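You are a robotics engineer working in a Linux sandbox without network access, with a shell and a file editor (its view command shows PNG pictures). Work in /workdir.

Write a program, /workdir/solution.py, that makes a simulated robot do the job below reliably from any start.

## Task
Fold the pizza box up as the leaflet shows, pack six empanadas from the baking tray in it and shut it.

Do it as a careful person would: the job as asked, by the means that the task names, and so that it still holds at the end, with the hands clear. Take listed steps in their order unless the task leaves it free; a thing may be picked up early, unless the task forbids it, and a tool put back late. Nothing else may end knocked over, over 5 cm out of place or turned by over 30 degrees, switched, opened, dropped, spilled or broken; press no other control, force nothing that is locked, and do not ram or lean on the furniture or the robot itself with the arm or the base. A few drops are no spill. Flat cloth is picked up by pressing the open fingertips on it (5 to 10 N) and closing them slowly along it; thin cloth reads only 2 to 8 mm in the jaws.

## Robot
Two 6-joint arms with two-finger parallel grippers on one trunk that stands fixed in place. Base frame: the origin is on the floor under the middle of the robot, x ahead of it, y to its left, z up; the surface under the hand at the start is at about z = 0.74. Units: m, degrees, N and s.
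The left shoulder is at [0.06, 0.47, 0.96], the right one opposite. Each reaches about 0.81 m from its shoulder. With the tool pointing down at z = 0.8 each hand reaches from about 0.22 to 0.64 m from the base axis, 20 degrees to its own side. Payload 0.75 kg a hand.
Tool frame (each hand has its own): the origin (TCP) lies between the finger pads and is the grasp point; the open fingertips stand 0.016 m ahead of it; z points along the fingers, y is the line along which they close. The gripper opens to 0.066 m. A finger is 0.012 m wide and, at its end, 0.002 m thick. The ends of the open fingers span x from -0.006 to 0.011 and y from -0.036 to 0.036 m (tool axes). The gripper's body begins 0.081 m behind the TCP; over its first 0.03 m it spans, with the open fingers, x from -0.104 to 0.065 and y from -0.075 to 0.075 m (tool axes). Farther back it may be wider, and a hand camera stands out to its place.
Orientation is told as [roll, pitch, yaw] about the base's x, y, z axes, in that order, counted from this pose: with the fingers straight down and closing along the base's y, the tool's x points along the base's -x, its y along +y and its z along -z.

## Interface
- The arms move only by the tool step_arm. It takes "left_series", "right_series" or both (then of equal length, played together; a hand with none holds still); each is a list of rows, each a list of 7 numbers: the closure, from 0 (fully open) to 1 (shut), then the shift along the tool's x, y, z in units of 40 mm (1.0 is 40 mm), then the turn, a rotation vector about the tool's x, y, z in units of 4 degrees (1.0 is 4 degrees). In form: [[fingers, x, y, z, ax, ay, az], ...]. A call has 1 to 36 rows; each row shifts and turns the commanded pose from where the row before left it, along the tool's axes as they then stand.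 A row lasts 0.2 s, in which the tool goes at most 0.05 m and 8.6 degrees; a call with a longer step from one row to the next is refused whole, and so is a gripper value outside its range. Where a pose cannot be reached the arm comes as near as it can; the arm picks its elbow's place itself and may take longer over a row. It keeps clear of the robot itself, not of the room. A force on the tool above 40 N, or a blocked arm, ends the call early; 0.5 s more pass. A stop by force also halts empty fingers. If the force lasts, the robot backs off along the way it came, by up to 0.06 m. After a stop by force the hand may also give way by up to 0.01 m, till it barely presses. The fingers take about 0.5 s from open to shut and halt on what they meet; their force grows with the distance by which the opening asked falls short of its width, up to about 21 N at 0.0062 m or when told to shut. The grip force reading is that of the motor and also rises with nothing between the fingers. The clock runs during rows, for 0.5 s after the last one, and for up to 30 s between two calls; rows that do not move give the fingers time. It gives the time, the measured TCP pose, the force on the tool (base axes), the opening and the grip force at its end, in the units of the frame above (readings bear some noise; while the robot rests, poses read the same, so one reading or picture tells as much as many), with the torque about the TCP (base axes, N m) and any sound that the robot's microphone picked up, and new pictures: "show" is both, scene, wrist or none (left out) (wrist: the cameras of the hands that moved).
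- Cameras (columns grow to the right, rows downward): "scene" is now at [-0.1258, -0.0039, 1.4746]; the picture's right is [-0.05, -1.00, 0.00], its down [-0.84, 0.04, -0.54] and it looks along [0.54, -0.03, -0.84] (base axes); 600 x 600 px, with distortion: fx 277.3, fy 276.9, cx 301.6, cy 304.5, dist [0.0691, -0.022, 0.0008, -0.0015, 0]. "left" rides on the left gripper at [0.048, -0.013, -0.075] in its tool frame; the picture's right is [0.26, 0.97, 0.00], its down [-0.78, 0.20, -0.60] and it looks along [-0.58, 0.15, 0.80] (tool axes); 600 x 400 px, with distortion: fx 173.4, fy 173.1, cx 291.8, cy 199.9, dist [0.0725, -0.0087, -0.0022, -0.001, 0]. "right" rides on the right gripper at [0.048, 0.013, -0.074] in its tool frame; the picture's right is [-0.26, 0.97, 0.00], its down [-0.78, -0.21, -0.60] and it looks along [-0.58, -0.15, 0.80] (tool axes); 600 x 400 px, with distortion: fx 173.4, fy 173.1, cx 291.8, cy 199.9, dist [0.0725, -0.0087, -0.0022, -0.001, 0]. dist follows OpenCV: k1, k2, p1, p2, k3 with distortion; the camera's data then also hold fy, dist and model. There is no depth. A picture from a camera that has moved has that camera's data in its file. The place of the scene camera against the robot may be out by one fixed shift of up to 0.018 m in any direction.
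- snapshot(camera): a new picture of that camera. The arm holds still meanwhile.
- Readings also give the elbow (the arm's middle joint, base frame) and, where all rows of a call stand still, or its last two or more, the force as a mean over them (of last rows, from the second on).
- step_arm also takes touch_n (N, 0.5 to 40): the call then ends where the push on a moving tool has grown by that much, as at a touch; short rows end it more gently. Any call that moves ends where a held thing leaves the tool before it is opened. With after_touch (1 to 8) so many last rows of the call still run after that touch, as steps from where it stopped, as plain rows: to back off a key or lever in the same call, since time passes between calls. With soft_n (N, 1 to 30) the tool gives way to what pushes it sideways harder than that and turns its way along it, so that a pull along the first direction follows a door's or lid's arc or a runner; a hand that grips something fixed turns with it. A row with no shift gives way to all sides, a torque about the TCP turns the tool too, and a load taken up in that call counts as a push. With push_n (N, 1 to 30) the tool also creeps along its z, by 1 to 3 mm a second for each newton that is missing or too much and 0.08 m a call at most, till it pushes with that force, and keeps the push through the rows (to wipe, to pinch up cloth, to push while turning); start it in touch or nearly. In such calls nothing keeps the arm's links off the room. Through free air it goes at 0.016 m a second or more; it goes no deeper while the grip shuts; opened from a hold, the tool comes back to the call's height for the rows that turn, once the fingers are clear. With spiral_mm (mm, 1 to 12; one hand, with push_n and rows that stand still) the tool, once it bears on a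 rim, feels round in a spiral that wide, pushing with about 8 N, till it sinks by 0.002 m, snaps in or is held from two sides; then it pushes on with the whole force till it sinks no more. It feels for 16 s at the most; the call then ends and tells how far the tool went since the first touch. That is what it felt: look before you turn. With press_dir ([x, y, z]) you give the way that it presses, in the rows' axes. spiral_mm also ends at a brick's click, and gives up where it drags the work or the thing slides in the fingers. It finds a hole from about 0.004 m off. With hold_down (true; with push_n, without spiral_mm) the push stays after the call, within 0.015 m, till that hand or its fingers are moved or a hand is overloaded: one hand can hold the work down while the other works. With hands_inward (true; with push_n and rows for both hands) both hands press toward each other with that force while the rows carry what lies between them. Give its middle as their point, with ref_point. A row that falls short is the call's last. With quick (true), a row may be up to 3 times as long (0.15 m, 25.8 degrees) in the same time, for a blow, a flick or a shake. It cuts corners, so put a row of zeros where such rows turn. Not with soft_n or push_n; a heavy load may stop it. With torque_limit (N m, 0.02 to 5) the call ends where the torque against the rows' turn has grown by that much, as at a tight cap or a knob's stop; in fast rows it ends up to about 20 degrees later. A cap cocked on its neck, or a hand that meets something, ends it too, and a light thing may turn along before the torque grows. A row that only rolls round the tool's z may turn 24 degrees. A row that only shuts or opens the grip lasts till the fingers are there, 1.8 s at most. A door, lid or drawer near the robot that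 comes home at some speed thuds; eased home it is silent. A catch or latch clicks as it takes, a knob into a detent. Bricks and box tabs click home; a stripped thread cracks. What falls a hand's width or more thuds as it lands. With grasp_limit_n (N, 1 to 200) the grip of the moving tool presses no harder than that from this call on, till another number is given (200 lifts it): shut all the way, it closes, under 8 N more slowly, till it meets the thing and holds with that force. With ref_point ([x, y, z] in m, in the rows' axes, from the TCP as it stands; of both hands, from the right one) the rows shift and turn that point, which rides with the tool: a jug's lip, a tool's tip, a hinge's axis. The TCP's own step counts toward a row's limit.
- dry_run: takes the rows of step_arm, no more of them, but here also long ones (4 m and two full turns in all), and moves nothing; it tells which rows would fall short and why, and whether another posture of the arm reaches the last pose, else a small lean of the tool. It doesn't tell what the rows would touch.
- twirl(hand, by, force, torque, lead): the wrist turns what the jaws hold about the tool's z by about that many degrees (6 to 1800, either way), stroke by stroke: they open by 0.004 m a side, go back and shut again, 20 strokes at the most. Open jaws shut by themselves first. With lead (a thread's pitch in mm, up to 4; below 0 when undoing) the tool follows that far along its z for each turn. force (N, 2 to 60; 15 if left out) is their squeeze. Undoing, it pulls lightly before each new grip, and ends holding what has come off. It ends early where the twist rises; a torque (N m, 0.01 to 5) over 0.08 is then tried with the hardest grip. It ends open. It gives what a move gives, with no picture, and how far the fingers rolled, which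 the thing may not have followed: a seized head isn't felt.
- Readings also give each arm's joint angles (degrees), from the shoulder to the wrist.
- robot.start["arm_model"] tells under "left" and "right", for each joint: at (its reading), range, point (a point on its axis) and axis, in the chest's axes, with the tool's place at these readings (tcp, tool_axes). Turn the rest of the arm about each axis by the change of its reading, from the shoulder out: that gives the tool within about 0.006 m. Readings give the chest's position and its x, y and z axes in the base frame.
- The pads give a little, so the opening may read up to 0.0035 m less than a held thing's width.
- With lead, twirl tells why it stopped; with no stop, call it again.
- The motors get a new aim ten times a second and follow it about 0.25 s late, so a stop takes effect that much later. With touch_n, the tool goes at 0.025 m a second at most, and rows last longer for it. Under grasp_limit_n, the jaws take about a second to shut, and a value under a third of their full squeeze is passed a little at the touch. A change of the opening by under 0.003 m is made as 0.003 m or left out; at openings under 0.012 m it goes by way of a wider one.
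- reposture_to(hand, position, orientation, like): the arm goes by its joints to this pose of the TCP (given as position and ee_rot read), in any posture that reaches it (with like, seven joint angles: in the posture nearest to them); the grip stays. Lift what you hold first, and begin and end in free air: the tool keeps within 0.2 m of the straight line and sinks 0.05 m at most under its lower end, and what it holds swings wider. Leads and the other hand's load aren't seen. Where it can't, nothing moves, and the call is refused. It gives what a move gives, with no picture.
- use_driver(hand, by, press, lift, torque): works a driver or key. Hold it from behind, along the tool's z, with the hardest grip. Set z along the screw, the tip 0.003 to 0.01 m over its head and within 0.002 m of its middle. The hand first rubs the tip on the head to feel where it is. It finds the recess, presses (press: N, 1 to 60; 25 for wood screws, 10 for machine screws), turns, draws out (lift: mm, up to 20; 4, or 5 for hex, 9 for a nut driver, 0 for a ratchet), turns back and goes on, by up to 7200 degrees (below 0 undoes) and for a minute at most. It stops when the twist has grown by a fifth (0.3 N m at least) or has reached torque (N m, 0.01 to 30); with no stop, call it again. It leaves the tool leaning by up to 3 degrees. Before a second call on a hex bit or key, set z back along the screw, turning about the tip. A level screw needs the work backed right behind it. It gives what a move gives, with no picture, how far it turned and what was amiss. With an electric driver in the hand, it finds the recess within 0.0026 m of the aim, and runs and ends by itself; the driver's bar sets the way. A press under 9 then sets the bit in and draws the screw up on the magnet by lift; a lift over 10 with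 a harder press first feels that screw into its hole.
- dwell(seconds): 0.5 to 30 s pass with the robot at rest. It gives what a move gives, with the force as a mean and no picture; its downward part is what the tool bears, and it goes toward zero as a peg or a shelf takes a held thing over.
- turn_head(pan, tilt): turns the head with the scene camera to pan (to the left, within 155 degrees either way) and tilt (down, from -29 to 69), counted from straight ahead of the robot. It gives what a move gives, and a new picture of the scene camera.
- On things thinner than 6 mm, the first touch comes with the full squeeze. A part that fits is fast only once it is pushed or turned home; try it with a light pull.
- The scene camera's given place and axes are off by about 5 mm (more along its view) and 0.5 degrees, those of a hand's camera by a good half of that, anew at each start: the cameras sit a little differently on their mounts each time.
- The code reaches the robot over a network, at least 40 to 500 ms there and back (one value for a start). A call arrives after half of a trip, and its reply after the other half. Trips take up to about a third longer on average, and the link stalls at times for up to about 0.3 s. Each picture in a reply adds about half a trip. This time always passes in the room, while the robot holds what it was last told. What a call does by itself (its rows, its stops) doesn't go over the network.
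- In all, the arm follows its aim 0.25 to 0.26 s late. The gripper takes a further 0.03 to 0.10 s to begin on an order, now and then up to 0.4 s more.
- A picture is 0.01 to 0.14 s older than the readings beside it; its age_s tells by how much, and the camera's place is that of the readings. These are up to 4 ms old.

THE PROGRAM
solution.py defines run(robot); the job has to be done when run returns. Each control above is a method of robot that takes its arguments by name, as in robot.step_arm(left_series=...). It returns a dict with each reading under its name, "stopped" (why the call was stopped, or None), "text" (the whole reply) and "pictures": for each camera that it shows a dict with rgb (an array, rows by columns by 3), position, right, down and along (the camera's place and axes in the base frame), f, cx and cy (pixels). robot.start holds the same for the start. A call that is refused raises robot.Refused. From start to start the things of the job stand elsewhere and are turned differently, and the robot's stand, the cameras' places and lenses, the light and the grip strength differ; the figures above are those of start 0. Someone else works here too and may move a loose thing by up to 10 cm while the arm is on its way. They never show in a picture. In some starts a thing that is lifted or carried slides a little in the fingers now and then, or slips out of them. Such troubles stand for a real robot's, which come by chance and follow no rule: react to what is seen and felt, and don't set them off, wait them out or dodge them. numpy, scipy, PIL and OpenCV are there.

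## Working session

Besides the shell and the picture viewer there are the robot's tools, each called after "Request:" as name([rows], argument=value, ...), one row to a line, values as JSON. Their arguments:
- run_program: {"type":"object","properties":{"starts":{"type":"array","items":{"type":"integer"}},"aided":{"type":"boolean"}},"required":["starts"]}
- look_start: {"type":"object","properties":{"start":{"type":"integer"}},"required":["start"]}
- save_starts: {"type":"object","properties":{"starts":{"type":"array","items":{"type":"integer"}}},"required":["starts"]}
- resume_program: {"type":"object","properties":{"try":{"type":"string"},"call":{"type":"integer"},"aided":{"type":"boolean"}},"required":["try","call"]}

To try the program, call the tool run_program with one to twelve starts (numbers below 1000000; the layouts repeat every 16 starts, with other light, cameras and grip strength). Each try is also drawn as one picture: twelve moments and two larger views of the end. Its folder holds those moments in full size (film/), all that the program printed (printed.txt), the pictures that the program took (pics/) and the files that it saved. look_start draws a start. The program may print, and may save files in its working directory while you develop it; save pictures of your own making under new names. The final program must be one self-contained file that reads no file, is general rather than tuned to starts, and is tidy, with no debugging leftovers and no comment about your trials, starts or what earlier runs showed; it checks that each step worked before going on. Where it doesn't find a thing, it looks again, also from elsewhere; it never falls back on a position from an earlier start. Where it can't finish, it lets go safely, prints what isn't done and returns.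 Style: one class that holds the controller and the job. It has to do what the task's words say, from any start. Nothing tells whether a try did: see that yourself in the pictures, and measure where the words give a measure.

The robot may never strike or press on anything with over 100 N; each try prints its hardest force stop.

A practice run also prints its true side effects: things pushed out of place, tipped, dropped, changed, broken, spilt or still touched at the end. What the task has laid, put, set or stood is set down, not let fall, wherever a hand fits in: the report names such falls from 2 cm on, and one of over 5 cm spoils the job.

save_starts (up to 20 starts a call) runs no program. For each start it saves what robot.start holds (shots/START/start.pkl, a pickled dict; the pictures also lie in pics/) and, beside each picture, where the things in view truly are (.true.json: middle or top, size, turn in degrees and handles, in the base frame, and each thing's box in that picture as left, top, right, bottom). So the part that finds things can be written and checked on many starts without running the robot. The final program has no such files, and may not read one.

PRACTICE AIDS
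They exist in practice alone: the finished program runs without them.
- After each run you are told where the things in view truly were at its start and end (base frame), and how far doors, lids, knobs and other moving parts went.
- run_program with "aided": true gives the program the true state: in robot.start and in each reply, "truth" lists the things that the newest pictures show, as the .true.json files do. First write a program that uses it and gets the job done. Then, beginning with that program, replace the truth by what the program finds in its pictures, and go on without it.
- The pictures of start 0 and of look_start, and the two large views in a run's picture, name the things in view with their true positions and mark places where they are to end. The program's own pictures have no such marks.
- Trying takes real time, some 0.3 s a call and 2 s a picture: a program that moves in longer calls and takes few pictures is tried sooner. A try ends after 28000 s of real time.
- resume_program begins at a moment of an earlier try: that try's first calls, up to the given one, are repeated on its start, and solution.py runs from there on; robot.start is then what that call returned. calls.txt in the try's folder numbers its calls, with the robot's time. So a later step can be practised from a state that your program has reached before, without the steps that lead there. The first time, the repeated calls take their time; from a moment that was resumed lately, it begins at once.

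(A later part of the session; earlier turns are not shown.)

```bash
cd /workdir && cat src/d_look.py src/i_job.py src/z_run.py dev/dbg.py mk.sh dev/t.py dev/t_multi.py
```

```text
    # ---- seeing
    def view(self, name):
        self.now = {**self.now, **self.robot.snapshot(camera=name)}
        shot = name, self.now['pictures'][name], self.read(name) if name in SIDE else None
        if len(self.casts[name]) < 5:
            self.casts[name].append(colour_cast(prepare(*shot), self.x))
        return prepare(*shot, np.median(self.casts[name]))

    def box(self):
        return np.r_[self.x[:2], TABLE + self.x[3]], spin(2, self.x[2])

    def spot(self, x, y, z):
        c, B = self.box()
        return c + B @ [x, y, z]

    def angle(self, name):
        return np.degrees(self.x[ANGLE[name]])

    def survey(self):
        """Finds the blank, then uses it as a target to learn the errors of the joints and cameras."""
        for h in SIDE:
            self.park(h)
        spread = np.zeros(66)
        spread[3], spread[MOUNT['scene']] = 0.001, [0.012] * 3 + [0.01] * 3
        for h in SIDE:
            spread[OFFSET[h]], spread[MOUNT[h]] = np.radians([1.4, 0.8, 0.8, 2.5, 2.5, 2.5]), [0.003] * 3 + [0.004] * 3
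        cov = self.anchor(np.diag(spread ** 2))
        for h in ('right', 'left'):
            good = 0
            for x, y, z, out, aside, yaw in VIEWS[h]:
                p = self.spot(x, y, z)
                R = tool(-Z, np.cross(Z, p - shoulder(h)))
                R = rot(-R[:, 0], aside) @ rot(R[:, 1], -out) @ rot(Z, yaw) @ R
                if not reachable(h, (p, R)):
                    continue
                self.travel(h, (p, R))
                guess, known, share = match([self.view(h)], self.x, cov)
                if share > 0.5:
                    self.x, cov, good = guess, known, good + 1
                else:
                    cov = self.anchor(cov)
            self.resync(h)
            self.park(h)
            if good < 5:
                raise GiveUp(f'the {h} hand camera does not show the blank well enough')
        scene, spread[:42] = self.view('scene'), 0
        for _ in range(2):
            guess, _, share = match([scene], self.x, np.diag(spread ** 2))
            if share > 0.5 and np.linalg.norm((guess - self.x)[MOUNT['scene']][:3]) < 0.03:
                self.x = guess

    def anchor(self, cov):
        """Finds the blank afresh with the head, keeping what is known of the robot."""
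        cov = cov.copy()
        cov[:3], cov[:, :3] = 0, 0
        cov[:3, :3] = np.diag([0.015, 0.015, 0.05]) ** 2
        for pan in (0, -25, 25, 0):
            self.robot.turn_head(pan=pan, tilt=55)
            scene = self.view('scene')
            guess, known, share = match([scene], locate(scene, self.x, np.radians(np.arange(-180, 180, 4))), cov)
            if share > 0.4:
                self.x = guess
                return known
        raise GiveUp('the blank is not in sight')

    def look(self, *hands, guesses=()):
        """Measures the box anew; guesses tell how the creases that have been worked on may now stand."""
        views = [self.view(name) for name in ('scene',) + hands]
        cov = np.diag(np.r_[0.012, 0.012, 0.04, 0, np.where(abs(self.x[4:18]) > 0.1, 0.03, 0), np.zeros(48)] ** 2)
        guess, _, share = match(views, self.x, cov, guesses)
        if share < 0.5:
            start = locate(views[0], self.x, self.x[2] + np.radians(np.arange(-48, 49, 3)))
            guess, _, share = max((guess, _, share), match(views, start, cov, guesses), key=lambda m: m[2])
        if share > 0.33:
            self.x = guess
        self.share = share
        return share > 0.33

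    def expect(self, name, angle, low, high):
        """Notes where a crease should now stand, and gives guesses over the range in which it may."""
        self.x[ANGLE[name]] = np.radians(angle)
        return [{name: a} for a in np.linspace(low, high, int((high - low) / 9) + 2)]

    def hover(self, h, place, guesses=(), z=0.86, jaws=WIDE):
        """Brings a hand to a pose that goes with the box, looks from there, and follows if the box has gone."""
        for k in range(4):
            pose = place()
            self.over(h, nearest(h, pose), z, jaws)
            if not self.look(h, guesses=guesses):
                self.rise(h, 0.94)
                if not self.look(h, guesses=guesses):
                    self.park(h)
                    self.look(h, guesses=guesses)
            elif np.linalg.norm(place()[0] - pose[0]) < 0.04:
                return
        raise GiveUp('the box is not where it should be')

    # ---- the job
    def side_walls(self):
        self.crease(('side', -1), 0, 87, (0.412, -0.175))
        self.crease(('side', 1), 0, 87, (0.4, -0.175))

    def front_edge(self):
        self.crease('top', -0.02, 9, (0.37, -0.18))
        self.bring(0.378, -0.113)

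    def front_ears(self):
        self.front_edge()
        for s in (1, -1):
            stood = self.x[ANGLE['side', s]]
            self.clamp('right', s)
            self.sweep('left', ('front ear', s), 88)
            self.release('right')
            self.x[ANGLE['side', s]] = stood

    def steady_front(self, guesses=()):
        self.park('left')
        if guesses:
            self.rise('right')
            self.look('right', guesses=guesses)
        self.bring(0.375, -0.115)
        self.hold('right', -0.02, -0.015, 32)
        self.hover('left', lambda: at(self.front(-0.085, 0.095), self.hinge('front', 0)[4](-25)), guesses)

    def raise_front(self):
        for attempt in range(4):
            if attempt:
                self.park('left')
                self.x[[ANGLE['top'], ANGLE['inner']]] = 0
                self.front_edge()
            self.steady_front()
            self.scoop('left')
            self.look('left', guesses=self.expect('front', 39, 0, 54))
            if self.angle('front') > 20:
                return
        raise GiveUp('the front does not come up')

    def lock_front(self):
        names = 'front', 'top', 'inner'
        states = [dict(zip(names, s)) for s in [(90, 80, 100), (54, 55, 60), (54, 55, 44), (54, 55, 28), (54, 35, 10),
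                                                (54, 20, 35), (54, 10, 5), (42, 55, 44), (42, 35, 10), (42, 5, 8)]]
        for attempt in range(4):
            if attempt or not self.load['right'][0].any():
                self.steady_front(states)
            if self.angle('front') < 80:
                self.clicks = 0
            if not self.stand('left', 'right'):
                continue
            doubled = self.roll('left', 'right')
            self.park('right')
            self.x[[ANGLE[k] for k in names]] = np.radians(list(states[0 if doubled else 2].values()))
            self.look('left', guesses=states if doubled else states[1:])
            for k, x in enumerate((0, 0, 0.055, -0.055, 0)):
                if self.angle('front') > 80 and (k == 0 or self.clicks < 2):
                    if k:
                        self.coax('left', x)
                        self.look('left', guesses=states)
                    self.seat('left', x)
                    self.look('left', guesses=states)
            if self.angle('front') > 80 and self.clicks >= 2:
                for name in names + (('side', 1), ('side', -1), ('front ear', 1), ('front ear', -1)):
                    self.x[ANGLE[name]] = np.radians(90)
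                return
        raise GiveUp('the front wall does not lock')

    def back_ears(self):
        self.hold('left', 0, 0.05, 30)
        for s in (1, -1):
            self.sweep('right', ('back ear', s), 90)
        self.park('left')

    def lid_flaps(self):
        self.crease(('wing', -1), -0.27, 88, (0.395, -0.05))
        self.crease(('wing', 1), -0.25, 88, (0.385, -0.04))
        self.crease('flap', 0, 58, (0.365, -0.04))

    def back_wall(self):
        states = [dict(back=back, lid=lid) for back, lid in ((30, 0), (20, 0), (15, 8), (8, 16), (0, 22), (9, 0), (0, 0))]
        for attempt in range(3):
            if attempt and self.angle('back') + self.angle('lid') < 8:
                self.x[[ANGLE['back'], ANGLE['lid']]] = 0
                self.bring(0.375, -0.115)
                self.back_ears()
                self.lid_flaps()
            if self.angle('back') + self.angle('lid') < 8:
                self.bring(0.355, -0.015)
                self.rise('right', 0.88)
                self.go('right', nearest('right', (self.aim['right'][0] - Y * 0.1, self.aim['right'][1])))
            self.hold('left', 0, -0.01, 30)
            self.hoist('right')
            self.rise('left')
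            self.x[ANGLE['back']] *= 0.7
            self.look('right', guesses=states)
            if self.angle('back') > 9 and self.angle('back') + self.angle('lid') > 12:
                self.park('right')
                return
        raise GiveUp('the lid does not come up')

    def pack(self):
        h, missed = 'left', []
        for attempt in range(20):
            self.park(h)
            self.look()
            outside, cover = self.stock(h, 'scene')
            inside = cover((0, 0), 0.1)
            self.note('stock %d/%.1f' % (len(outside), inside))
            if inside > (4.5 if not self.slots else 5.3 if not outside else 5.9):
                return
            if not outside and self.slots:
                self.over(h, nearest(h, at(self.spot(*((0, 0.2), (0.05, 0.32), (-0.03, 0.1))[attempt % 3], 0.18), DOWN)))
                outside = self.stock(h, h)[0]
            if not outside or not self.slots:
                self.robot.turn_head(pan=(20, -15, 0)[attempt % 3], tilt=55)
                continue
            slot = min(self.slots, key=lambda s: max(cover(s[:2], (0.016, 0.028)), 0.15))
            misses = lambda e: sum(np.linalg.norm(e[0] - p) < 0.02 for p in missed)
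            pick = min(outside, key=lambda e: np.linalg.norm(e[0] - shoulder(h)) + misses(e))
            foot = self.take(h, *pick, slot[2], misses(pick))
            if foot is not None and self.put(h, foot, *slot):
                self.slots.remove(slot)
            else:
                missed.append(pick[0])
        raise GiveUp('not all six are in the box')

    def shut(self):
        names = 'back', 'lid', 'flap'
        states = [dict(zip(names, s)) for s in [(90, 90, 90), (88, 80, 80), (88, 68, 65), (90, 57, 60), (88, 48, 60), (75, 55, 60),
                                                (60, 48, 60), (50, 40, 60), (35, 25, 60), (18, 0, 60), (5, 20, 60)]]

        def inspect(*expected):
            self.x[[ANGLE[k] for k in names]] = np.radians(expected)
            self.hover('left', lambda: at(self.front(-0.06, 0.15), self.hinge('front', 0)[4](-25)), states, 0.9)
            return self.angle('back') + self.angle('lid')
        for _ in range(3):
            self.swing('right', 'left')
            if inspect(90, 57, 60) > 130 and self.angle('back') > 76:
                self.tuck('left', 'right')
            else:
                p, R = self.aim['right']
                self.go('right', (p - self.box()[1] @ Y * 0.22 + Z * 0.02, R), step=0.012)
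            self.park('right')
            done = inspect(90, 90, 90) > 174 and self.share > 0.52
            self.park('left')
            if done:
                return
        raise GiveUp('the lid does not stay shut')

    def steps(self):
        return [('find the blank', self.survey), ('fold the side walls up', self.side_walls),
                ('fold the front ears in', self.front_ears), ('fold the front wall up', self.raise_front),
                ('lock the inner wall', self.lock_front), ('fold the back ears in', self.back_ears),
                ('fold the wings and the flap up', self.lid_flaps), ('fold the back wall up', self.back_wall),
                ('pack the empanadas', self.pack), ('shut the lid', self.shut)]

    def let_go(self):
        """Sets down what is held and takes both hands clear."""
        for h in SIDE:
            try:
                if self.taken and self.taken[0] == h and self.width(h) > 0.015 > self.jaws[h]:
                    self.over(h, self.taken[1], 0.87)
                self.go(h, self.aim[h], rows=2)
                self.grip(h, min(WIDE, self.width(h) + 0.014), grasp_limit_n=200)
                self.park(h)
            except (GiveUp, self.robot.Refused):
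                self.reposture(h, np.array([0.33, -0.53 * SIDE[h], 1.0]), DOWN)
        self.taken = None

    def work(self):
        steps, setbacks = self.steps(), 0
        while steps:
            try:
                steps[0][1]()
                steps.pop(0)
            except (GiveUp, self.robot.Refused) as trouble:
                self.let_go()
                setbacks += 1
                if setbacks > 3:
                    print(f'Stopped: {trouble}. Not done: ' + ', '.join(what for what, _ in steps) + '.')
                    return
        print('The box is folded, packed and shut.')


def run(robot):
    Job(robot).work()


import pickle, json
TRUTH={'front':'front wall','top':'wall top','inner':'inner wall','back':'back wall','lid':'lid','flap':'lid flap'}
for _s,_n in ((1,'left '),(-1,'right ')):
    for _a,_b in (('side','side'),('front ear','front ear'),('back ear','back ear'),('wing','lid wing')): TRUTH[_a,_s]=_n+_b
SHORT={k:(k if isinstance(k,str) else ''.join(w[0] for w in k[0].split())+'+-'[k[1]<0]) for k in TRUTH}
_match=match; LAST={}
def match(*a,**k):
    r=_match(*a,**k); LAST['share']=r[2]; LAST['n']=LAST.get('n',0)+1; return r
class Dev(Job):
    def __init__(s,robot,state=None):
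        Job.__init__(s,robot); s.seen={}; s.looks=[]; s.count={}; s.buf=[]; s.gauge=np.zeros(2); s.states={}; s.logf=open('log.txt','w'); s.calls=0
        if state:
            s.casts={k:[0.0]*5 for k in MOUNT}
            for k,v in state.items(): setattr(s,k,np.array(v) if isinstance(v,list) else v)
            for h in SIDE: s.resync(h)
            for h in SIDE: s.reposture(h,s.pose(h)[0]+Z*0.003,s.pose(h)[1])
    def log(s,*a): print(*a,file=s.logf,flush=True)
    def note(s,t): s.buf.append(t)
    def mark(s,name):
        s.states[name]=dict(time=s.now['time'],x=s.x.tolist(),gauge=s.gauge.tolist(),casts={k:[float(c) for c in v] for k,v in s.casts.items()},**{k:np.array(getattr(s,k)).tolist() for k in ('food',) if hasattr(s,k)}); json.dump(s.states,open('states.json','w')); s.log('== %s t=%.1f'%(name,s.now['time']))
    def play(s,plans,**k):
        ok=Job.play(s,plans,**k)
        ex=[l for l in s.now['text'].split('\n') if not l.startswith(('time','left_','right_','chest','head','stops so far','left joints','right joints'))]
        if ex: s.note('>>%s'%[e[:300] if 'reach' in e else 'slip' if 'left the tool' in e else 'FORCE' if 'passed its' in e else e[:70] for e in ex])
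        return ok
    def view(s,name):
        v=Job.view(s,name); s.count[name]=s.count.get(name,0)+1
        for x in s.now.get('truth',[]): s.seen[x['name']]=dict(x,t=s.now['time'])
        s.vs=getattr(s,'vs',[])[-3:]+[dict(name=name,pose=s.read(name) if name in SIDE else None,pic={k:(cv2.imencode('.png',a)[1] if k=='rgb' else a) for k,a in s.now['pictures'][name].items()},truth=s.now.get('truth'))]
        return v
    def ang(s,n): return s.seen.get('pizza box '+TRUTH[n],{'now':0})['now']
    def survey(s):
        Job.survey(s)
        if 'pizza box' in s.seen: s.gauge=s.x[:2]-s.seen['pizza box']['centre'][:2]
        s.log('survey',(s.gauge*1000).round(1),*[np.degrees(s.x[OFFSET[h]]).round(1) for h in SIDE],*[(s.x[MOUNT[h]][:3]*1000).round(1) for h in MOUNT],round(s.x[3]*1000,1),'cast',*['%.2f'%np.median(c) for c in s.casts.values()])
    def look(s,*hands,guesses=()):
        x0=s.x.copy(); LAST['n']=0; ok=Job.look(s,*hands,guesses=guesses); moved={n for g in guesses for n in g}; b=s.seen.get('pizza box')
        with open('looks.pkl','ab') as f: pickle.dump(dict(time=s.now['time'],x0=x0,x=s.x.copy(),guesses=guesses,views=s.vs[-1-len(hands):],seen=dict(s.seen),gauge=s.gauge),f)
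        s.looks.append(0)
        if s.buf: s.log('   ',' '.join(s.buf)); s.buf=[]
        an=' '.join('%s=%.0f'%(SHORT[n],s.angle(n))+('[%.0f]'%s.ang(n) if b else '') for n in ANGLE if n in (moved or {}) or b and abs(s.angle(n)-s.ang(n))>4)
        s.log('L%d t%.0f %s%.2f%s (%.0f %.0f %.1f)'%(len(s.looks)-1,s.now['time'],''.join(h[0] for h in hands),LAST['share'],'*'*(LAST['n']-1),*s.x[:2]*1000,np.degrees(s.x[2])),'e(%.0f %.0f %.0f)'%(*(s.x[:2]-s.gauge-b['centre'][:2])*1000,(np.degrees(s.x[2])-b['yaw'])%360-180) if b else '',an)
        return ok
    def trail(s,h,a,w,P,n,side):
        T=s.point(h,tip(side,s.width(h))); s.note('%d:%.0f/%.0f/%.0f,%.0f'%(a,(s.width(h)-w)*1000,s.now[h+'_grip_force'],s.force(h)[2],np.linalg.norm(s.force(h))))
    def probe(s,h,*names):
        if not PROBE: return
        r=s.robot.snapshot(camera=h); T={x['name']:x for x in r.get('truth',[])}; b=T.get('pizza box')
        s.note('[%s %s]'%(' '.join('%.0f'%T['pizza box '+TRUTH[n]]['now'] if 'pizza box '+TRUTH[n] in T else '?' for n in names),b and '%.0f,%.0f'%tuple((b['centre'][:2]+s.gauge-s.x[:2])*1000)))
    def spotted(s,p,u):
        E=[t for t in s.now.get('truth',[]) if t['name']=='empanada']
        if E:
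            e=min(E,key=lambda e:np.linalg.norm(e['centre'][:2]-p[:2])); d=(p[:2]-e['centre'][:2])*1000
            s.note('emp(%.0f %.0f) d(%.0f %.0f %.0f)'%(*p[:2]*1000,*d,(np.degrees(np.arctan2(u[1],u[0]))-e['yaw']+90)%180-90))
    def show(s,tag,h,side=0):
        t=tip(side,s.width(h)); f=lambda v:'(%s)'%' '.join('%.0f'%x for x in v); c,B=s.box()
        s.log('   ',tag,h[0],'tip',f((s.point(h,t)-c)@B*1000),'err',f((s.point(h,t)-s.aim[h][0]-s.aim[h][1]@t)*1000),'F',f(s.force(h)),'w%.1f/%.0f g%.0f'%(s.width(h)*1000,s.jaws[h]*1000,s.now[h+'_grip_force']),*s.buf); s.buf=[]
    def steps_from(s,a,b=99):
        try:
            for i,(what,step) in list(enumerate(s.steps()))[a:b+1]:
                for k in range(2):
                    try: step(); break
                    except (GiveUp,s.robot.Refused) as e:
                        import traceback
                        s.log('GIVEUP',what,e,*[f.name for f in traceback.extract_tb(e.__traceback__)][1:]); s.let_go()
                else: return
                s.log('   ',*s.buf); s.buf=[]; s.mark(str(i))
        except Exception as e:
            import traceback; s.log('ERROR',traceback.format_exc()[-900:])
        finally: s.log('   ',*s.buf)
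STATE=None; PROBE=True
#!/bin/bash
# usage: mk.sh [test file [run mark]]
cd /workdir; cat src/[a-y]_*.py > solution.py
if [ -z "$1" ]; then sed -i -E '/^ *self\.(show|note|trail|probe|spotted)\(/d' solution.py; cat src/z_run.py >> solution.py; else cat dev/dbg.py >> solution.py
if [ -n "$2" ]; then python3 - "$2" "$3" <<'P'
import json,sys,re,glob,pickle
d=glob.glob('/workdir/runs/%s'%sys.argv[1])[0]; m=sys.argv[2]
if m[0]=='L':
    f=open(d+'/looks.pkl','rb')
    for _ in range(int(m[1:])+1): L=pickle.load(f)
    st=dict(x=L['x'].tolist(),gauge=L['gauge'].tolist()); t=L.get('time',0)
else: st=json.load(open(d+'/states.json'))[m]; t=st.pop('time')
open('/workdir/solution.py','a').write('STATE=%r\n'%st)
print(d,t,[l[:60] for l in open(d+'/calls.txt') if l.split()[1:2]==['%.1f'%t]])
P
fi; cat $1 >> solution.py; fi
python3 -c "import ast;ast.parse(open('/workdir/solution.py').read())"
def run(robot):
    Dev(robot,STATE).steps_from(0)
class Abort(Exception): pass
class T(Dev):
    left=-1; mode=0
    def probe(s,*a):
        Dev.probe(s,*a); s.left-=1
        if s.left==0: raise Abort()
    def look(s,*a,**k):
        if s.now['time']>2150: raise SystemError('time')
        return Dev.look(s,*a,**k)
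    def tuck(s,h,o):
        mode,s.mode,n=s.mode,0,s.box()[1]@Y
        if mode: s.log('FORCED',mode); s.left=6
        try: Job.tuck(s,h,o)
        except Abort:
            p,R=s.aim[o]; s.go(o,(p-n*0.03,R)); s.rise(o); p,R=s.aim[h]; s.go(h,(p+n*0.05+Z*0.01,R),(p+n*0.07+Z*0.06,R),step=0.008); s.rise(h,0.9)
def run(robot):
    if robot.start['time']>1:
        j=T(robot,STATE); st=[dict(front=90,top=80,inner=100)]
        for x in (0,0.055,-0.055):
            j.coax('left',x); j.look('left',guesses=st); j.seat('left',x); j.look('left',guesses=st)
            if j.clicks>=2: break
        return
    j=T(robot); t=[x for x in robot.start['truth'] if x['name']=='baking tray']; c=t[0]['centre'] if t else (0,0)
    j.mode=0 if c[1]<0.32 else 2
    j.steps_from(0)
```

```bash
cd /workdir && cat src/e_fold.py src/f_walls.py src/h_pack.py
```

```text
    # ---- creasing with one hand: one finger pins the card inside the crease, the other turns the panel up
    def hinge(self, name, along):
        """A place on a crease that lies on the table, the way out, the panel's width, the inner finger and the tool's lean."""
        B, i = self.box()[1], NAMES.index(name)
        out = np.cross(Z, AXIS[i])
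        across = B @ (Y if abs(out[1]) > 0.5 else -X)
        K, n = self.spot(*(abs(out) * CREASE[i] + abs(AXIS[i]) * along)), B @ out
        length = (PANELS['inner' if name == 'top' else name][1] @ out).max() - CREASE[i] @ out
        return K, n, length, -np.sign(n @ across), lambda a: rot(np.cross(n, Z), a) @ tool(-Z, across)

    def bear(self, h, P, R, t, force, aside=0, **options):
        """A move that keeps the tool point t pressed on P with about that force."""
        self.press(h, at(P, R, t), load=(Z * force + aside, t), **options)
        P[2] = self.point(h, t)[2]

    def press(self, h, pose, **options):
        """A move that goes on when card slides out of the fingers."""
        for _ in range(3):
            if self.go(h, pose, **options) or 'left the tool' not in self.why:
                break

    def away(self, h, side, lean):
        """Lets the panel go, and stands the hand up before it leaves the card, in which a leaning fingertip can catch."""
        t, wide, R = tip(side, self.width(h)), tip(side, WIDE), self.aim[h][1]
        P = self.point(h, t)
        self.press(h, at(P, R, t), load=(Z * 7, t), rows=2)
        half = lean(0.45 * np.degrees(np.arccos(min(1, -R[2, 2]))))
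        self.press(h, at(P, half, wide), load=(Z * 6, wide), jaws=[WIDE], step=0.004, turn=3, rows=3)
        self.press(h, at(P, lean(-1), wide), load=(Z * 8, wide), turn=4)
        self.pinched = P, lean(-1), wide
        self.go(h, at(P + Z * 0.07, lean(0), wide))

    def free(self, h):
        """Rocks the fingertip where it last stood, in case the blank still clings to it."""
        P, R, t = self.pinched
        self.go(h, at(P + Z * 0.06, R, t), at(P, R, t), step=0.012)
        for a in (15, -15, 0):
            self.press(h, at(P, rot(R[:, 1], a) @ R, t), load=(Z * 10, t), turn=4)
        self.rise(h, 0.83)

    def lift(self, h, name, along):
        """Starts a crease: the outer pad takes the cut edge up by friction."""
        K, n, length, side, lean = self.hinge(name, along)
        inner, outer, E, level, force = tip(side, WIDE), tip(-side, WIDE), K + n * (length + 0.004), -2.3, 25.5 + 2.5 * (n[0] + n[1])
        self.go(h, at(E + Z * 0.01, lean(-7), outer), jaws=WIDE)
        self.settle(h, tries=2)
        self.go(h, at(E - Z * 0.001, lean(-7), outer), load=(Z * 3, outer), step=0.004)
        E = np.r_[E[:2], self.point(h, outer)[2]] - n * 0.007
        self.go(h, at(E, lean(-7), outer), load=(Z * 2, outer), step=0.003)
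        P = E - n * WIDE + Z * CARD
        self.go(h, at(P, lean(level - 0.3), inner), load=(Z * 10, inner * [1, 0.3, 1]), turn=1.5)
        P = self.point(h, inner)
        self.bear(h, P, lean(level), inner, force, rows=2)
        for _ in range(3):
            w = self.width(h) - 0.002
            self.bear(h, P, lean(level), tip(side, w), force, n * 6, jaws=w - 0.004, rows=2)
            if self.width(h) > w - 0.002:
                break
        d, reached = max(self.width(h) - length, 0.004), 0
        self.note('d%.0f' % (d * 1000))
        for a, squeeze in ((2, 6), (5, 7), (9, 8), (13, 8), (18, 8), (24, 8), (31, 7), (38, 6)):
            w = d * np.cos(np.radians(a)) + np.sqrt(length ** 2 - (d * np.sin(np.radians(a))) ** 2)
            P -= n * 0.001
            self.bear(h, P, lean(level + a), tip(side, w), force, n * 7, jaws=w - squeeze / 1000, turn=2, rows=2)
            self.trail(h, a, w, P, n, side)
            if self.width(h) < w - squeeze / 1000 + 0.001:
                break
            reached, force = a, min(38, force + np.clip(34.5 - np.linalg.norm(self.force(h)), -2, 2))
        self.probe(h, name)
        self.away(h, side, lean)
        return reached * 1.25

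    def bend(self, h, name, along, top):
        """Takes a started crease further, the hand leaning over with the panel's edge."""
        K, n, length, side, lean = self.hinge(name, along)
        start = self.angle(name)
        force, aside, first = np.interp(start, [10, 40], [24, 20]), np.interp(start, [10, 40], [3, 1]), min(0, start / 7.5 - 2.7)
        reach = rim(length, 0, min(start, 25) if name == 'flap' else start, 0)[0]
        d = min(length * 0.92, WIDE - 0.004 - reach)
        w = min(WIDE, d + reach + 0.007)
        P = self.pin(h, K - n * d, lean(first), tip(side, w), length * np.sin(np.radians(start)), force)
        d = (K - P) @ n
        up = rim(length, d, start, first)[1]
        for a in (first, 6, 15, 25, 35, 45)[:5 + (start > 16)]:
            angles = np.arange(a - 5, a + 90, 0.25)
            angle = min(top, angles[np.argmin([abs(rim(length, d, b, a)[1] - up) for b in angles])])
            w, squeeze = span(length, d, angle, a), np.interp(angle - a, [10, 20, 35, 60], [0.008, 0.0065, 0.004, 0.002])
            self.bear(h, P, lean(a), tip(side, w), force, n * aside, jaws=[w - squeeze], turn=2.5, rows=3)
        while 90 < angle < top and rim(length, d, min(top, angle + 12), 45)[0] > 0.002:
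            angle = min(top, angle + 12)
            w = span(length, d, angle, 45)
            self.press(h, at(P, lean(45), tip(side, w)), load=(Z * force, tip(side, w)), jaws=[max(0, w - 0.003)], rows=3)
        # Near the end a side wall's ears bear on the blank and lever the hand up.
        raised = lambda: self.point(h, tip(side, self.width(h)))[2] - P[2]
        while angle > 155 and raised() > 0.0015 and force < 32 and np.linalg.norm(self.force(h)) < 33:
            self.note('r%.1f/F%.0f' % (raised() * 1000, np.linalg.norm(self.force(h))))
            force += 4
            self.press(h, at(P, lean(45), tip(side, w)), load=(Z * force, tip(side, w)), jaws=[w - 0.005], rows=3)
        self.note('r%.1f' % (raised() * 1000))
        angle -= max(0, raised()) * 1600 * (angle > 155)
        self.trail(h, angle, w, P, n, side)
        self.probe(h, name)
        self.away(h, side, lean)
        return angle

    def flatten(self, h, name, along, top):
        """Lays a standing panel over inward, so that it springs back to upright."""
        K, n, length, side, lean = self.hinge(name, along)
        start = self.angle(name)
        d = min(length + 0.003, WIDE - 0.004 - rim(length, 0, start, 0)[0])
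        P = self.pin(h, K - n * d, lean(0), tip(side, WIDE), length, 22)
        d = (K - P) @ n
        for angle in np.r_[start + 3, np.arange(100, top - 5, 15), top]:
            u, v = rim(min(length - 0.012, d - 0.008), d, angle, 0)
            v = max(v + 0.001, 0.001)
            a = min(38, np.degrees(np.arctan2(v, u))) if angle > 90 else 20
            w = max(np.hypot(u, v), span(length, d, angle, a)) if angle < 90 + a else np.hypot(u, v)
            self.bear(h, P, lean(a), tip(side, w), 22, jaws=[min(WIDE, w - 0.001)],
                      turn=3, rows=2)
            self.trail(h, angle, w, P, n, side)
        self.probe(h, name)
        self.away(h, side, lean)
        return top

    def pin(self, h, P, R, t, clear, force):
        """Sets the inner fingertip down on the card at P and presses; gives where it has come to stand."""
        self.go(h, at(P + Z * max(0.012, clear + 0.008), R, t), jaws=2 * abs(t[1]))
        self.settle(h, tries=2)
        self.go(h, at(P + Z * 0.008, R, t), at(P + Z * 0.002, R, t), load=(Z * 5, t), step=0.006)
        P = self.point(h, t)
        self.bear(h, P, R, t, force, rows=2)
        return P

    def drag(self, home, where):
        """Slides the box till its point `where` is at home, with fingertips pressed on it; to turn it takes both hands."""
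        start, helper = self.spot(*where, 0), (0, 0.15 if self.angle('front') < 5 else 0.05, 35)
        shift, turn = np.r_[home + where - start[:2], 0], -self.x[2]

        def carried(pose, part=1):
            T = spin(2, turn * part)
            return start + shift * part + T @ (pose[0] - start), T @ pose[1]

        def fits(h, pose):
            return all(p[0] > 0.29 and reachable(h, (p + (p - shoulder(h)) * [0.03, 0.03, 0], R))
                       for p, R in (pose, carried(pose)))
        if abs(turn) < 0.06 or not fits('left', self.pinning('left', *helper, 0)):
            turn = 0
        places = [(0, -0.25), (-0.04, -0.25), (-0.04, -0.32), (0.05, -0.2), (0, -0.05), (0.04, -0.05), (0.04, 0.03)]
        poses = [at(self.spot(*place, 0), self.box()[1] @ R) for place in places[:4 if turn else 7]
                 for R in (DOWN, tool(-Z, -X))]
        poses, (p0, R0) = [pose for pose in poses if fits('right', pose)], self.aim['right']
        if not poses:
            raise GiveUp('the box is out of reach')
        p, R = min(poses, key=lambda pose: np.linalg.norm(pose[0] - p0) - np.trace(pose[1].T @ R0))
        self.over('right', (p + Z * 0.015, R), jaws=0.06)
        self.go('right', (p + Z * 0.002, R), load=(Z * 6, tip()), step=0.005)
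        self.go('right', at(self.point('right', tip()), R), load=(Z * 13, tip()), rows=2)
        if turn:
            self.pin_box('left', *helper)
        begin = {h: at(self.point(h, tip()), self.aim[h][1]) for h in ('right', 'left')[:1 + bool(turn)]}
        moves = {h: carried(pose)[0] - pose[0] for h, pose in begin.items()}
        parts = np.linspace(0, 1, int(max(map(np.linalg.norm, moves.values())) / 0.008) + 3)[1:]
        self.play({h: self.lay(h, [carried(pose, part) for part in parts],
                               load=(Z * 13 + moves[h] * 5 / (np.linalg.norm(moves[h]) + 0.002), tip()))
                   for h, pose in begin.items()})
        for h in begin:
            self.settle(h, 0.004, 2)
            self.show('dragged', h)
        self.x[:2], self.x[2] = carried(self.box())[0][:2], self.x[2] + turn
        self.rise('right', 0.83)
        if turn:
            self.park('left')

    def astray(self, home, where, slack=0):
        off = self.spot(*where, 0)[:2] - where - home
        return abs(self.x[2]) > 0.085 or (abs(off - slack / 2) > np.abs(slack) / 2 + np.array([0.012, 0.015])).any()

    def bring(self, x, y):
        home, where = np.array([x, y]), np.zeros(2)
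        for _ in range(6):
            if not self.astray(home, where):
                return
            self.drag(home, where)
            self.look('right')
        raise GiveUp('the box does not slide into place')

    def crease(self, name, along, want, home):
        """Folds a panel up until it stays at about that angle by itself."""
        parts, (c, B) = ('top', 'inner') if name == 'top' else (name,), self.box()
        where, home = ((self.hinge(name, along)[0] - c) @ B)[:2], np.array(home)

        def above():
            K, n, length, side, lean = self.hinge(name, along)
            return at(K + n * (length * np.cos(self.x[ANGLE[name]]) - 0.04) + Z * 0.08, lean(0))
        h, guesses, top, folds = 'right', (), 12 + want / 0.61, 0
        for _ in range(40):
            self.over(h, nearest(h, above()), jaws=WIDE)
            if not self.look(h, guesses=guesses):
                if guesses:
                    self.free(h)
                self.hover(h, above, guesses)
            start, guesses = sum(map(self.angle, parts)), ()
            if start > want - (3 if want < 70 else 4 * folds - 3):
                return
            if self.astray(home, where, -0.05 * self.hinge(name, along)[1][:2]):
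                self.drag(home, where)
                continue
            if start < 8:
                most = self.lift(h, name, along)
            elif start < 72 or name[0] != 'wing':
                most = self.bend(h, name, along, 160 if name[0] == 'side' else min(top, 149))
                folds += (name[0] == 'side') * np.interp(most, [138, 140, 155, 157], [0, 0.3, 0.3, 1])
            else:
                most, top, folds = self.flatten(h, name, along, min(top + 13, 172)), top + 4, folds + 1
            if name[0] == 'side' and most > 150:
                self.x[[ANGLE[ear, name[1]] for ear in ('front ear', 'back ear')]] = np.radians(min(3 * (148 - most), -10))
            angle = max(start, 0.6 * (most - 12 * len(parts)))
            for part in parts:
                guesses = self.expect(part, *np.array([angle, 0, min(105, angle + 15)]) / len(parts))
            guesses = [dict.fromkeys(parts, *guess.values()) for guess in guesses]
        raise GiveUp(f'a crease does not fold: {name}')

    # ---- the walls: one hand holds the box, the other folds
    def pinning(self, h, x, y, lean, z):
        return at(self.spot(x, y, z), rot(X, SIDE[h] * lean) @ self.box()[1] @ DOWN)

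    def hold(self, h, x, y, lean):
        self.hover(h, lambda: self.pinning(h, x, y, lean, 0.08))
        self.pin_box(h, x, y, lean)

    def pin_box(self, h, x, y, lean):
        """Presses the box on the table with the shut fingers, leaning away from the other hand."""
        self.over(h, self.pinning(h, x, y, lean, 0.02), jaws=0)
        self.settle(h, tries=1)
        self.go(h, self.pinning(h, x, y, lean, 0.003), load=(Z * 4, tip()), step=0.006)
        self.go(h, at(self.point(h, tip()), self.aim[h][1]), load=(Z * 15, tip()), rows=3)
        self.show('hold', h)

    def clamp(self, h, s):
        """Takes a side wall between the fingers and presses the box down."""
        pose = lambda z: at(self.spot(s * 0.1085, -0.085, z), tool(-Z, -self.box()[1] @ X))
        for _ in range(3):
            self.hover(h, lambda: pose(0.08))
            self.go(h, pose(0.063), jaws=0.044)
            self.settle(h, tries=1)
            self.go(h, pose(0.018))
            self.settle(h, tries=1)
            self.grip(h, 0)
            self.go(h, self.aim[h], load=(Z * 8, tip()), rows=2)
            self.show('clamp', h)
            if 0.0004 < self.width(h) < 0.008:
                self.x[ANGLE['side', s]] = np.radians(89)
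                return
            self.release(h)
        raise GiveUp('a side wall cannot be gripped')

    def release(self, h):
        self.go(h, self.aim[h], rows=2)
        self.grip(h, 0.03)
        self.rise(h)

    def sweep(self, h, name, want):
        """Turns an ear inward with the shut fingers until it stays at about that angle."""
        s, end, t = name[1], 1 if name[0] == 'front ear' else -1, np.array([0.0025, 0, -0.004])

        def pose(angle, z=0.049):
            arm = lambda a: rot(Z, a) @ [0.011, 0.036, 0] + [0.1065, 0.1085, 0]
            far = max((self.spot(*arm(a) * [s, end, 0]) for a in (-66, -30, 30, 90, 160)),
                      key=lambda p: np.linalg.norm(p - shoulder(h)))
            return at(self.spot(*arm(angle) * [s, end, 0] + Z * z), leaning(h, far, 8), t)
        guesses, top = self.expect(name, self.angle(name), -45, 100), 12 + want / 0.59
        for _ in range(4):
            self.hover(h, lambda: pose(40, 0.12), guesses)
            start = self.angle(name)
            if start > want - 5:
                return
            first = -66 if start < 45 else min(start, 60) - 40
            self.go(h, pose(first, 0.09), jaws=0)
            self.go(h, pose(first))
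            self.settle(h, tries=1)
            self.go(h, *[pose(a) for a in np.r_[np.arange(first + 12, top, 12), top]])
            self.settle(h, tries=1)
            self.probe(h, name)
            self.go(h, *[pose(a) for a in np.arange(top - 20, 60, -20)], pose(60), pose(55, 0.09))
            guesses, top = self.expect(name, want, -45, 100), min(top + 7, 174)
        raise GiveUp(f'an ear does not stay in: {name}')

    def front(self, dy, z, angle=0, r=0):
        """A place dy inside the front crease and z above it, and from there r along a panel at that angle."""
        return self.spot(-0.02, 0.111 - dy + r * np.cos(np.radians(angle)), CARD / 2 + z + r * np.sin(np.radians(angle)))

    def scoop(self, h):
        """Slides a finger under the raised front edge and swings the whole front up."""
        _, n, _, side, lean = self.hinge('front', 0)
        outer, E = tip(-side, WIDE), self.front(-0.112, 0)
        self.over(h, at(E + Z * 0.012, lean(-40), outer), jaws=WIDE)
        self.settle(h, tries=2)
        self.go(h, at(E - Z * 0.001, lean(-40), outer), load=(Z * 2, outer), step=0.004)
        E[2] = self.point(h, outer)[2] + 0.002
        self.go(h, at(E, lean(-40), outer), rows=2)
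        self.go(h, at(E - n * 0.02, lean(-40), outer), step=0.003)
        self.show('under', h, -side)
        for part in np.split(np.arange(4.0, 92, 5), 3):
            self.go(h, *[at(self.front(0, 0, a - 1.3, 0.086), lean(a / 6 - 40), outer) for a in part],
                    load=(rot(np.cross(n, Z), part[-1] - 90) @ n * 2, outer), step=0.008)
        self.probe(h, 'front')
        p, R = self.aim[h]
        self.go(h, (p + n * 0.03, R), (p + n * 0.07 + Z * 0.02, R), (p + n * 0.07 + Z * 0.04, R))

    def stand(self, h, other):
        """Pushes the front wall upright and turns what rises above it inward; tells whether nothing stopped that."""
        _, n, _, side, lean = self.hinge('front', 0)
        inner, outer, fold = tip(side, WIDE), tip(-side, WIDE), self.angle('top') + self.angle('inner')
        if fold > 60:
            self.over(h, at(self.front(-0.055, 0.025), lean(-40), outer), 0.88, WIDE)
            self.settle(h, tries=1)
            return self.go(h, at(self.front(-0.003, 0.028), lean(-40), outer), step=0.005, load=(n * 3, outer))
        angles = np.linspace(min(60, self.angle('front')) - 12, 90, 6)
        widths, radii = np.interp(angles, [35, 75], [0.012, WIDE]), np.interp(angles, [60, 90], [0.088, 0.068])
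        poses = [at(self.front(0, 0, a - 3, r), lean(-30), tip(side, w)) for a, r, w in zip(angles, radii, widths)]
        self.over(h, (poses[0][0] + n * 0.02, poses[0][1]), 0.88, widths[0])
        self.go(h, *poses, jaws=widths, step=0.01, load=(n * 3, inner))
        self.settle(h, tries=2)
        self.show('stand', h, side)
        # Only a push close above the wall makes the wall top's crease give before the inner wall's does.
        spare = np.clip(33 - np.linalg.norm(self.force(other)), 0, 9)
        for a, r, force in ((100, 0.017, 16), (115, 0.017, 21), (130, 0.019, 20), (145, 0.025, 14), (160, 0.036, 7)):
            push = rot(np.cross(n, Z), a - 90) @ n * force
            pose = at(self.front(0, 0.049, a, r) + unit(push) * 0.0035, lean(-32), inner)
            hold = Z * (15 + spare * force / 20) - n * max(0, push @ n - 15)
            if not self.play({h: self.lay(h, [pose], load=(push, inner), rows=4),
                              other: self.lay(other, [self.aim[other]], load=(hold, tip()), rows=4)}):
                return False
            self.probe(h, 'front', 'top', 'inner')
            self.note('o%.0f' % np.linalg.norm(self.force(other)))
            self.show('push', h, side)
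        return True

    def wrap(self, h, path):
        """Leads the inner fingertip along a path (mm inward, mm up, lean, force), the outer one backing the front wall.

        Tells whether the card has let it get there."""
        _, n, _, side, lean = self.hinge('front', 0)
        for dy, z, a, force in path:
            w, P = (dy / 1000 + CARD / 2) / np.cos(np.radians(a)), self.front(dy / 1000, z / 1000)
            self.press(h, at(P, lean(a), tip(side, w)), jaws=[w - 0.001], rows=4, load=(Z * force + n, tip(side, w)))
            self.note('%d,%d:w%.0f/F%.0f/z%.0f' % (dy, z, (self.width(h) - w) * 1000, self.force(h)[2], (self.point(h, tip(side, self.width(h))) - P)[2] * 1000))
        self.probe(h, 'top', 'inner', ('side', 1), ('side', -1), ('front ear', 1), ('front ear', -1))
        return self.point(h, tip(side, self.width(h)))[2] < P[2] + 0.008

    def roll(self, h, other):
        """Turns the inner wall down behind the front wall and squeezes the two together; tells whether it has them."""
        n, s = self.hinge('front', 0)[1], min((1, -1), key=lambda s: self.angle(('side', s)))
        for attempt in range(3):
            if self.wrap(h, [(36, 61, -38, 7), (26, 57, -38, 10), (20, 53, -38, 13), (20, 51, -38, 15),
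                             (30, 49, -30, 11), (42, 46, -22, 7), (48, 41, -12, 6)]):
                break
            # The ear of a side wall that leans outward stands proud and props the inner wall.
            self.x[[ANGLE[k] for k in ('front', 'top', 'inner')]] = np.radians([91, 66, 14])
            (self.release if attempt else self.rise)(other)
            self.clamp(other, s * (-1) ** attempt)
            self.wrap(h, [(44, 50, -25, 4)])
        else:
            self.rise(h)
            self.release(other)
            return False
        self.wrap(h, [(46, 31, -5, 6), (42, 23, 0, 7), (36, 17, 0, 9), (31, 11, 0, 12), (29, 3, 0, 14)])
        p, R = self.aim[h]
        self.go(h, (p, R), rows=3, load=(Z * 2, tip()))
        for w in (0.024, 0.018, 0.012, 0.006, 0.002, 0.002):
            self.press(h, (p + n * (0.03 - np.clip(self.width(h), 0.009, w + 0.008)) / 2, R), jaws=[w], rows=5, load=(Z, tip()))
        self.show('squeezed', h)
        doubled = 0.006 < self.width(h) < 0.012
        if doubled:
            p = at(np.r_[self.point(h, tip())[:2], self.front(0, 0.002)[2]], R)[0]
            for force in (22, 14):
                self.go(h, (p, R), load=(Z * force, tip()), rows=3)
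            self.show('down', h)
            for w in (0.005, 0.008, 0.011, 0.014, 0.018):
                self.press(h, (p, R), jaws=[w], load=(Z * 14, tip()), rows=5)
        self.grip(h, 0.03)
        self.rise(h)
        (self.release if attempt else self.rise)(other)
        return doubled

    def coax(self, h, x):
        """Strokes down the doubled wall with a light grip, so that tabs that stand beside their slots drop into them."""
        leans = [rot(self.box()[1] @ Y, a) @ self.hinge('front', 0)[4](0) for a in (0, -8, -16)]
        R = next((R for R in leans if reachable(h, at(self.spot(x + 0.008, 0.1, 0.068), R))), leans[-1])
        pose = lambda z: at(self.spot(x, 0.107, z), R)
        self.over(h, pose(0.068), jaws=0.04)
        self.settle(h, tries=2)
        self.go(h, pose(0.032))
        self.grip(h, 0, grasp_limit_n=7)
        self.show('light', h)
        self.probe(h, 'top', 'inner')
        self.press(h, pose(0.004), step=0.003, load=(Z * 10, tip()))
        self.show('stroked', h)
        self.probe(h, 'top', 'inner')
        for w in (0.008, 0.011, 0.014, 0.018):
            self.press(h, pose(0.004), jaws=[w], load=(Z * 8, tip()), rows=5)
        self.grip(h, 0.03, grasp_limit_n=200)
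        self.probe(h, 'top', 'inner')
        self.rise(h)

    def seat(self, h, x):
        """Presses on the front wall's top, so that the inner wall's tabs go home."""
        leans = [rot(X, SIDE[h] * a) @ tool(-Z, self.box()[1] @ X) for a in (0, 6, 12, 18)]
        R = next((R for R in leans if reachable(h, at(self.spot(x + 0.008, 0.1, 0.068), R))), leans[-1])
        pose = lambda z: at(self.spot(x, 0.1065, z), R)
        self.over(h, pose(0.068), jaws=0.05)
        self.settle(h, tries=2)
        self.go(h, pose(0.053), load=(Z * 5, tip()), step=0.005)
        P = self.point(h, tip())
        for force in (12, 20, 28):
            self.go(h, at(P - Z * 0.001, self.aim[h][1]), load=(Z * force, tip()), rows=3)
        self.show('seat', h)
        self.probe(h, 'top', 'inner')
        self.rise(h)

    # ---- the empanadas
    def stock(self, h, name):
        """The empanadas that a camera sees outside the box, and how many of them cover a part of its floor."""
        (c, B), mask = self.box(), crust(self.view(name), self.x)
        outside = [e for e in pastries(mask)
                   if np.linalg.norm((e[0] - shoulder(h))[:2]) < 0.72 and max(abs((e[0] - c) @ B)) > 0.105]
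        dough = (np.argwhere(mask) * CELL + AREA[:, 0] - c[:2]) @ B[:2, :2]
        return outside, lambda middle, half: (abs(dough - middle) < half).all(1).sum() * CELL ** 2 / 0.00207

    def take(self, h, place, along, width, lean, misses):
        """Grips an empanada softly across its width; gives the tool point that stands for its foot, or None."""
        t = np.array([0, 0, 0.012])

        def pose(z):
            u = along if along @ (place - shoulder(h)) > 0 else -along
            poses = [at(place + Z * (self.x[3] + 0.0095 + 0.007 * np.sin(np.radians(a))),
                        rot(np.cross(u, Z), a) @ tool(-Z, np.cross(Z, u)), t) for a in (lean, lean - 10, lean + 12, lean + 24)]
            p, R = next((p for p in poses if all(reachable(h, (p[0] + Z * k, p[1])) for k in (0, 0.12))), poses[0])
            return p + Z * z, R
        for k in range(5):
            self.over(h, pose(0.07), 0.87, WIDE)
            near = [e for e in pastries(crust(self.view(h), self.x)) if np.linalg.norm(e[0] - place) < 0.04]
            if not near:
                return None
            old, (place, along, width) = place, min(near, key=lambda e: np.linalg.norm(e[0] - place))
            if k and np.linalg.norm(place - old) < 0.005:
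                break
        self.spotted(place, along)
        # One that has fallen may stand on its edge or lie against the tray's rim, and is taken higher up.
        on_edge = width < 0.029
        jaws, up = (0.05, 0.01) if on_edge and misses % 3 < 2 else (0.058, 0.005 * (misses % 3 == 2))
        self.note('W%.0f' % (width * 1000))
        self.go(h, pose(0.035), jaws=jaws)
        self.settle(h, tries=2)
        self.go(h, pose(up), step=0.012)
        self.settle(h, tries=1)
        self.grip(h, 0, grasp_limit_n=4)
        self.show('got', h)
        foot = (place + Z * (self.x[3] + 0.004) - self.pose(h)[0]) @ self.pose(h)[1]
        if (0.016 if on_edge else 0.028) < self.width(h) < 0.047:
            self.taken = h, pose(up)
        else:
            self.grip(h, max(jaws, self.width(h) + 0.005))
        self.rise(h, 0.83)
        return foot if self.jaws[h] < 0.015 < self.width(h) else None

    def put(self, h, foot, x, y, lean):
        """Sets the held empanada down in the box, lengthwise; tells whether it was still in the fingers."""
        def pose(z):
            u = self.box()[1] @ -Y
            return at(self.spot(x, y, z + CARD), rot(np.cross(u, Z), lean) @ tool(-Z, np.cross(Z, u)), foot)
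        self.hover(h, lambda: pose(0.07), z=0.83, jaws=None)
        if self.width(h) < 0.015:
            return False
        self.go(h, pose(0.02))
        self.settle(h, tries=1)
        self.go(h, pose(0), step=0.008)
        self.settle(h, tries=1)
        self.show('set', h)
        self.grip(h, min(WIDE, self.width(h) + 0.013))
        self.taken = None
        self.rise(h, 0.84)
        return True
```

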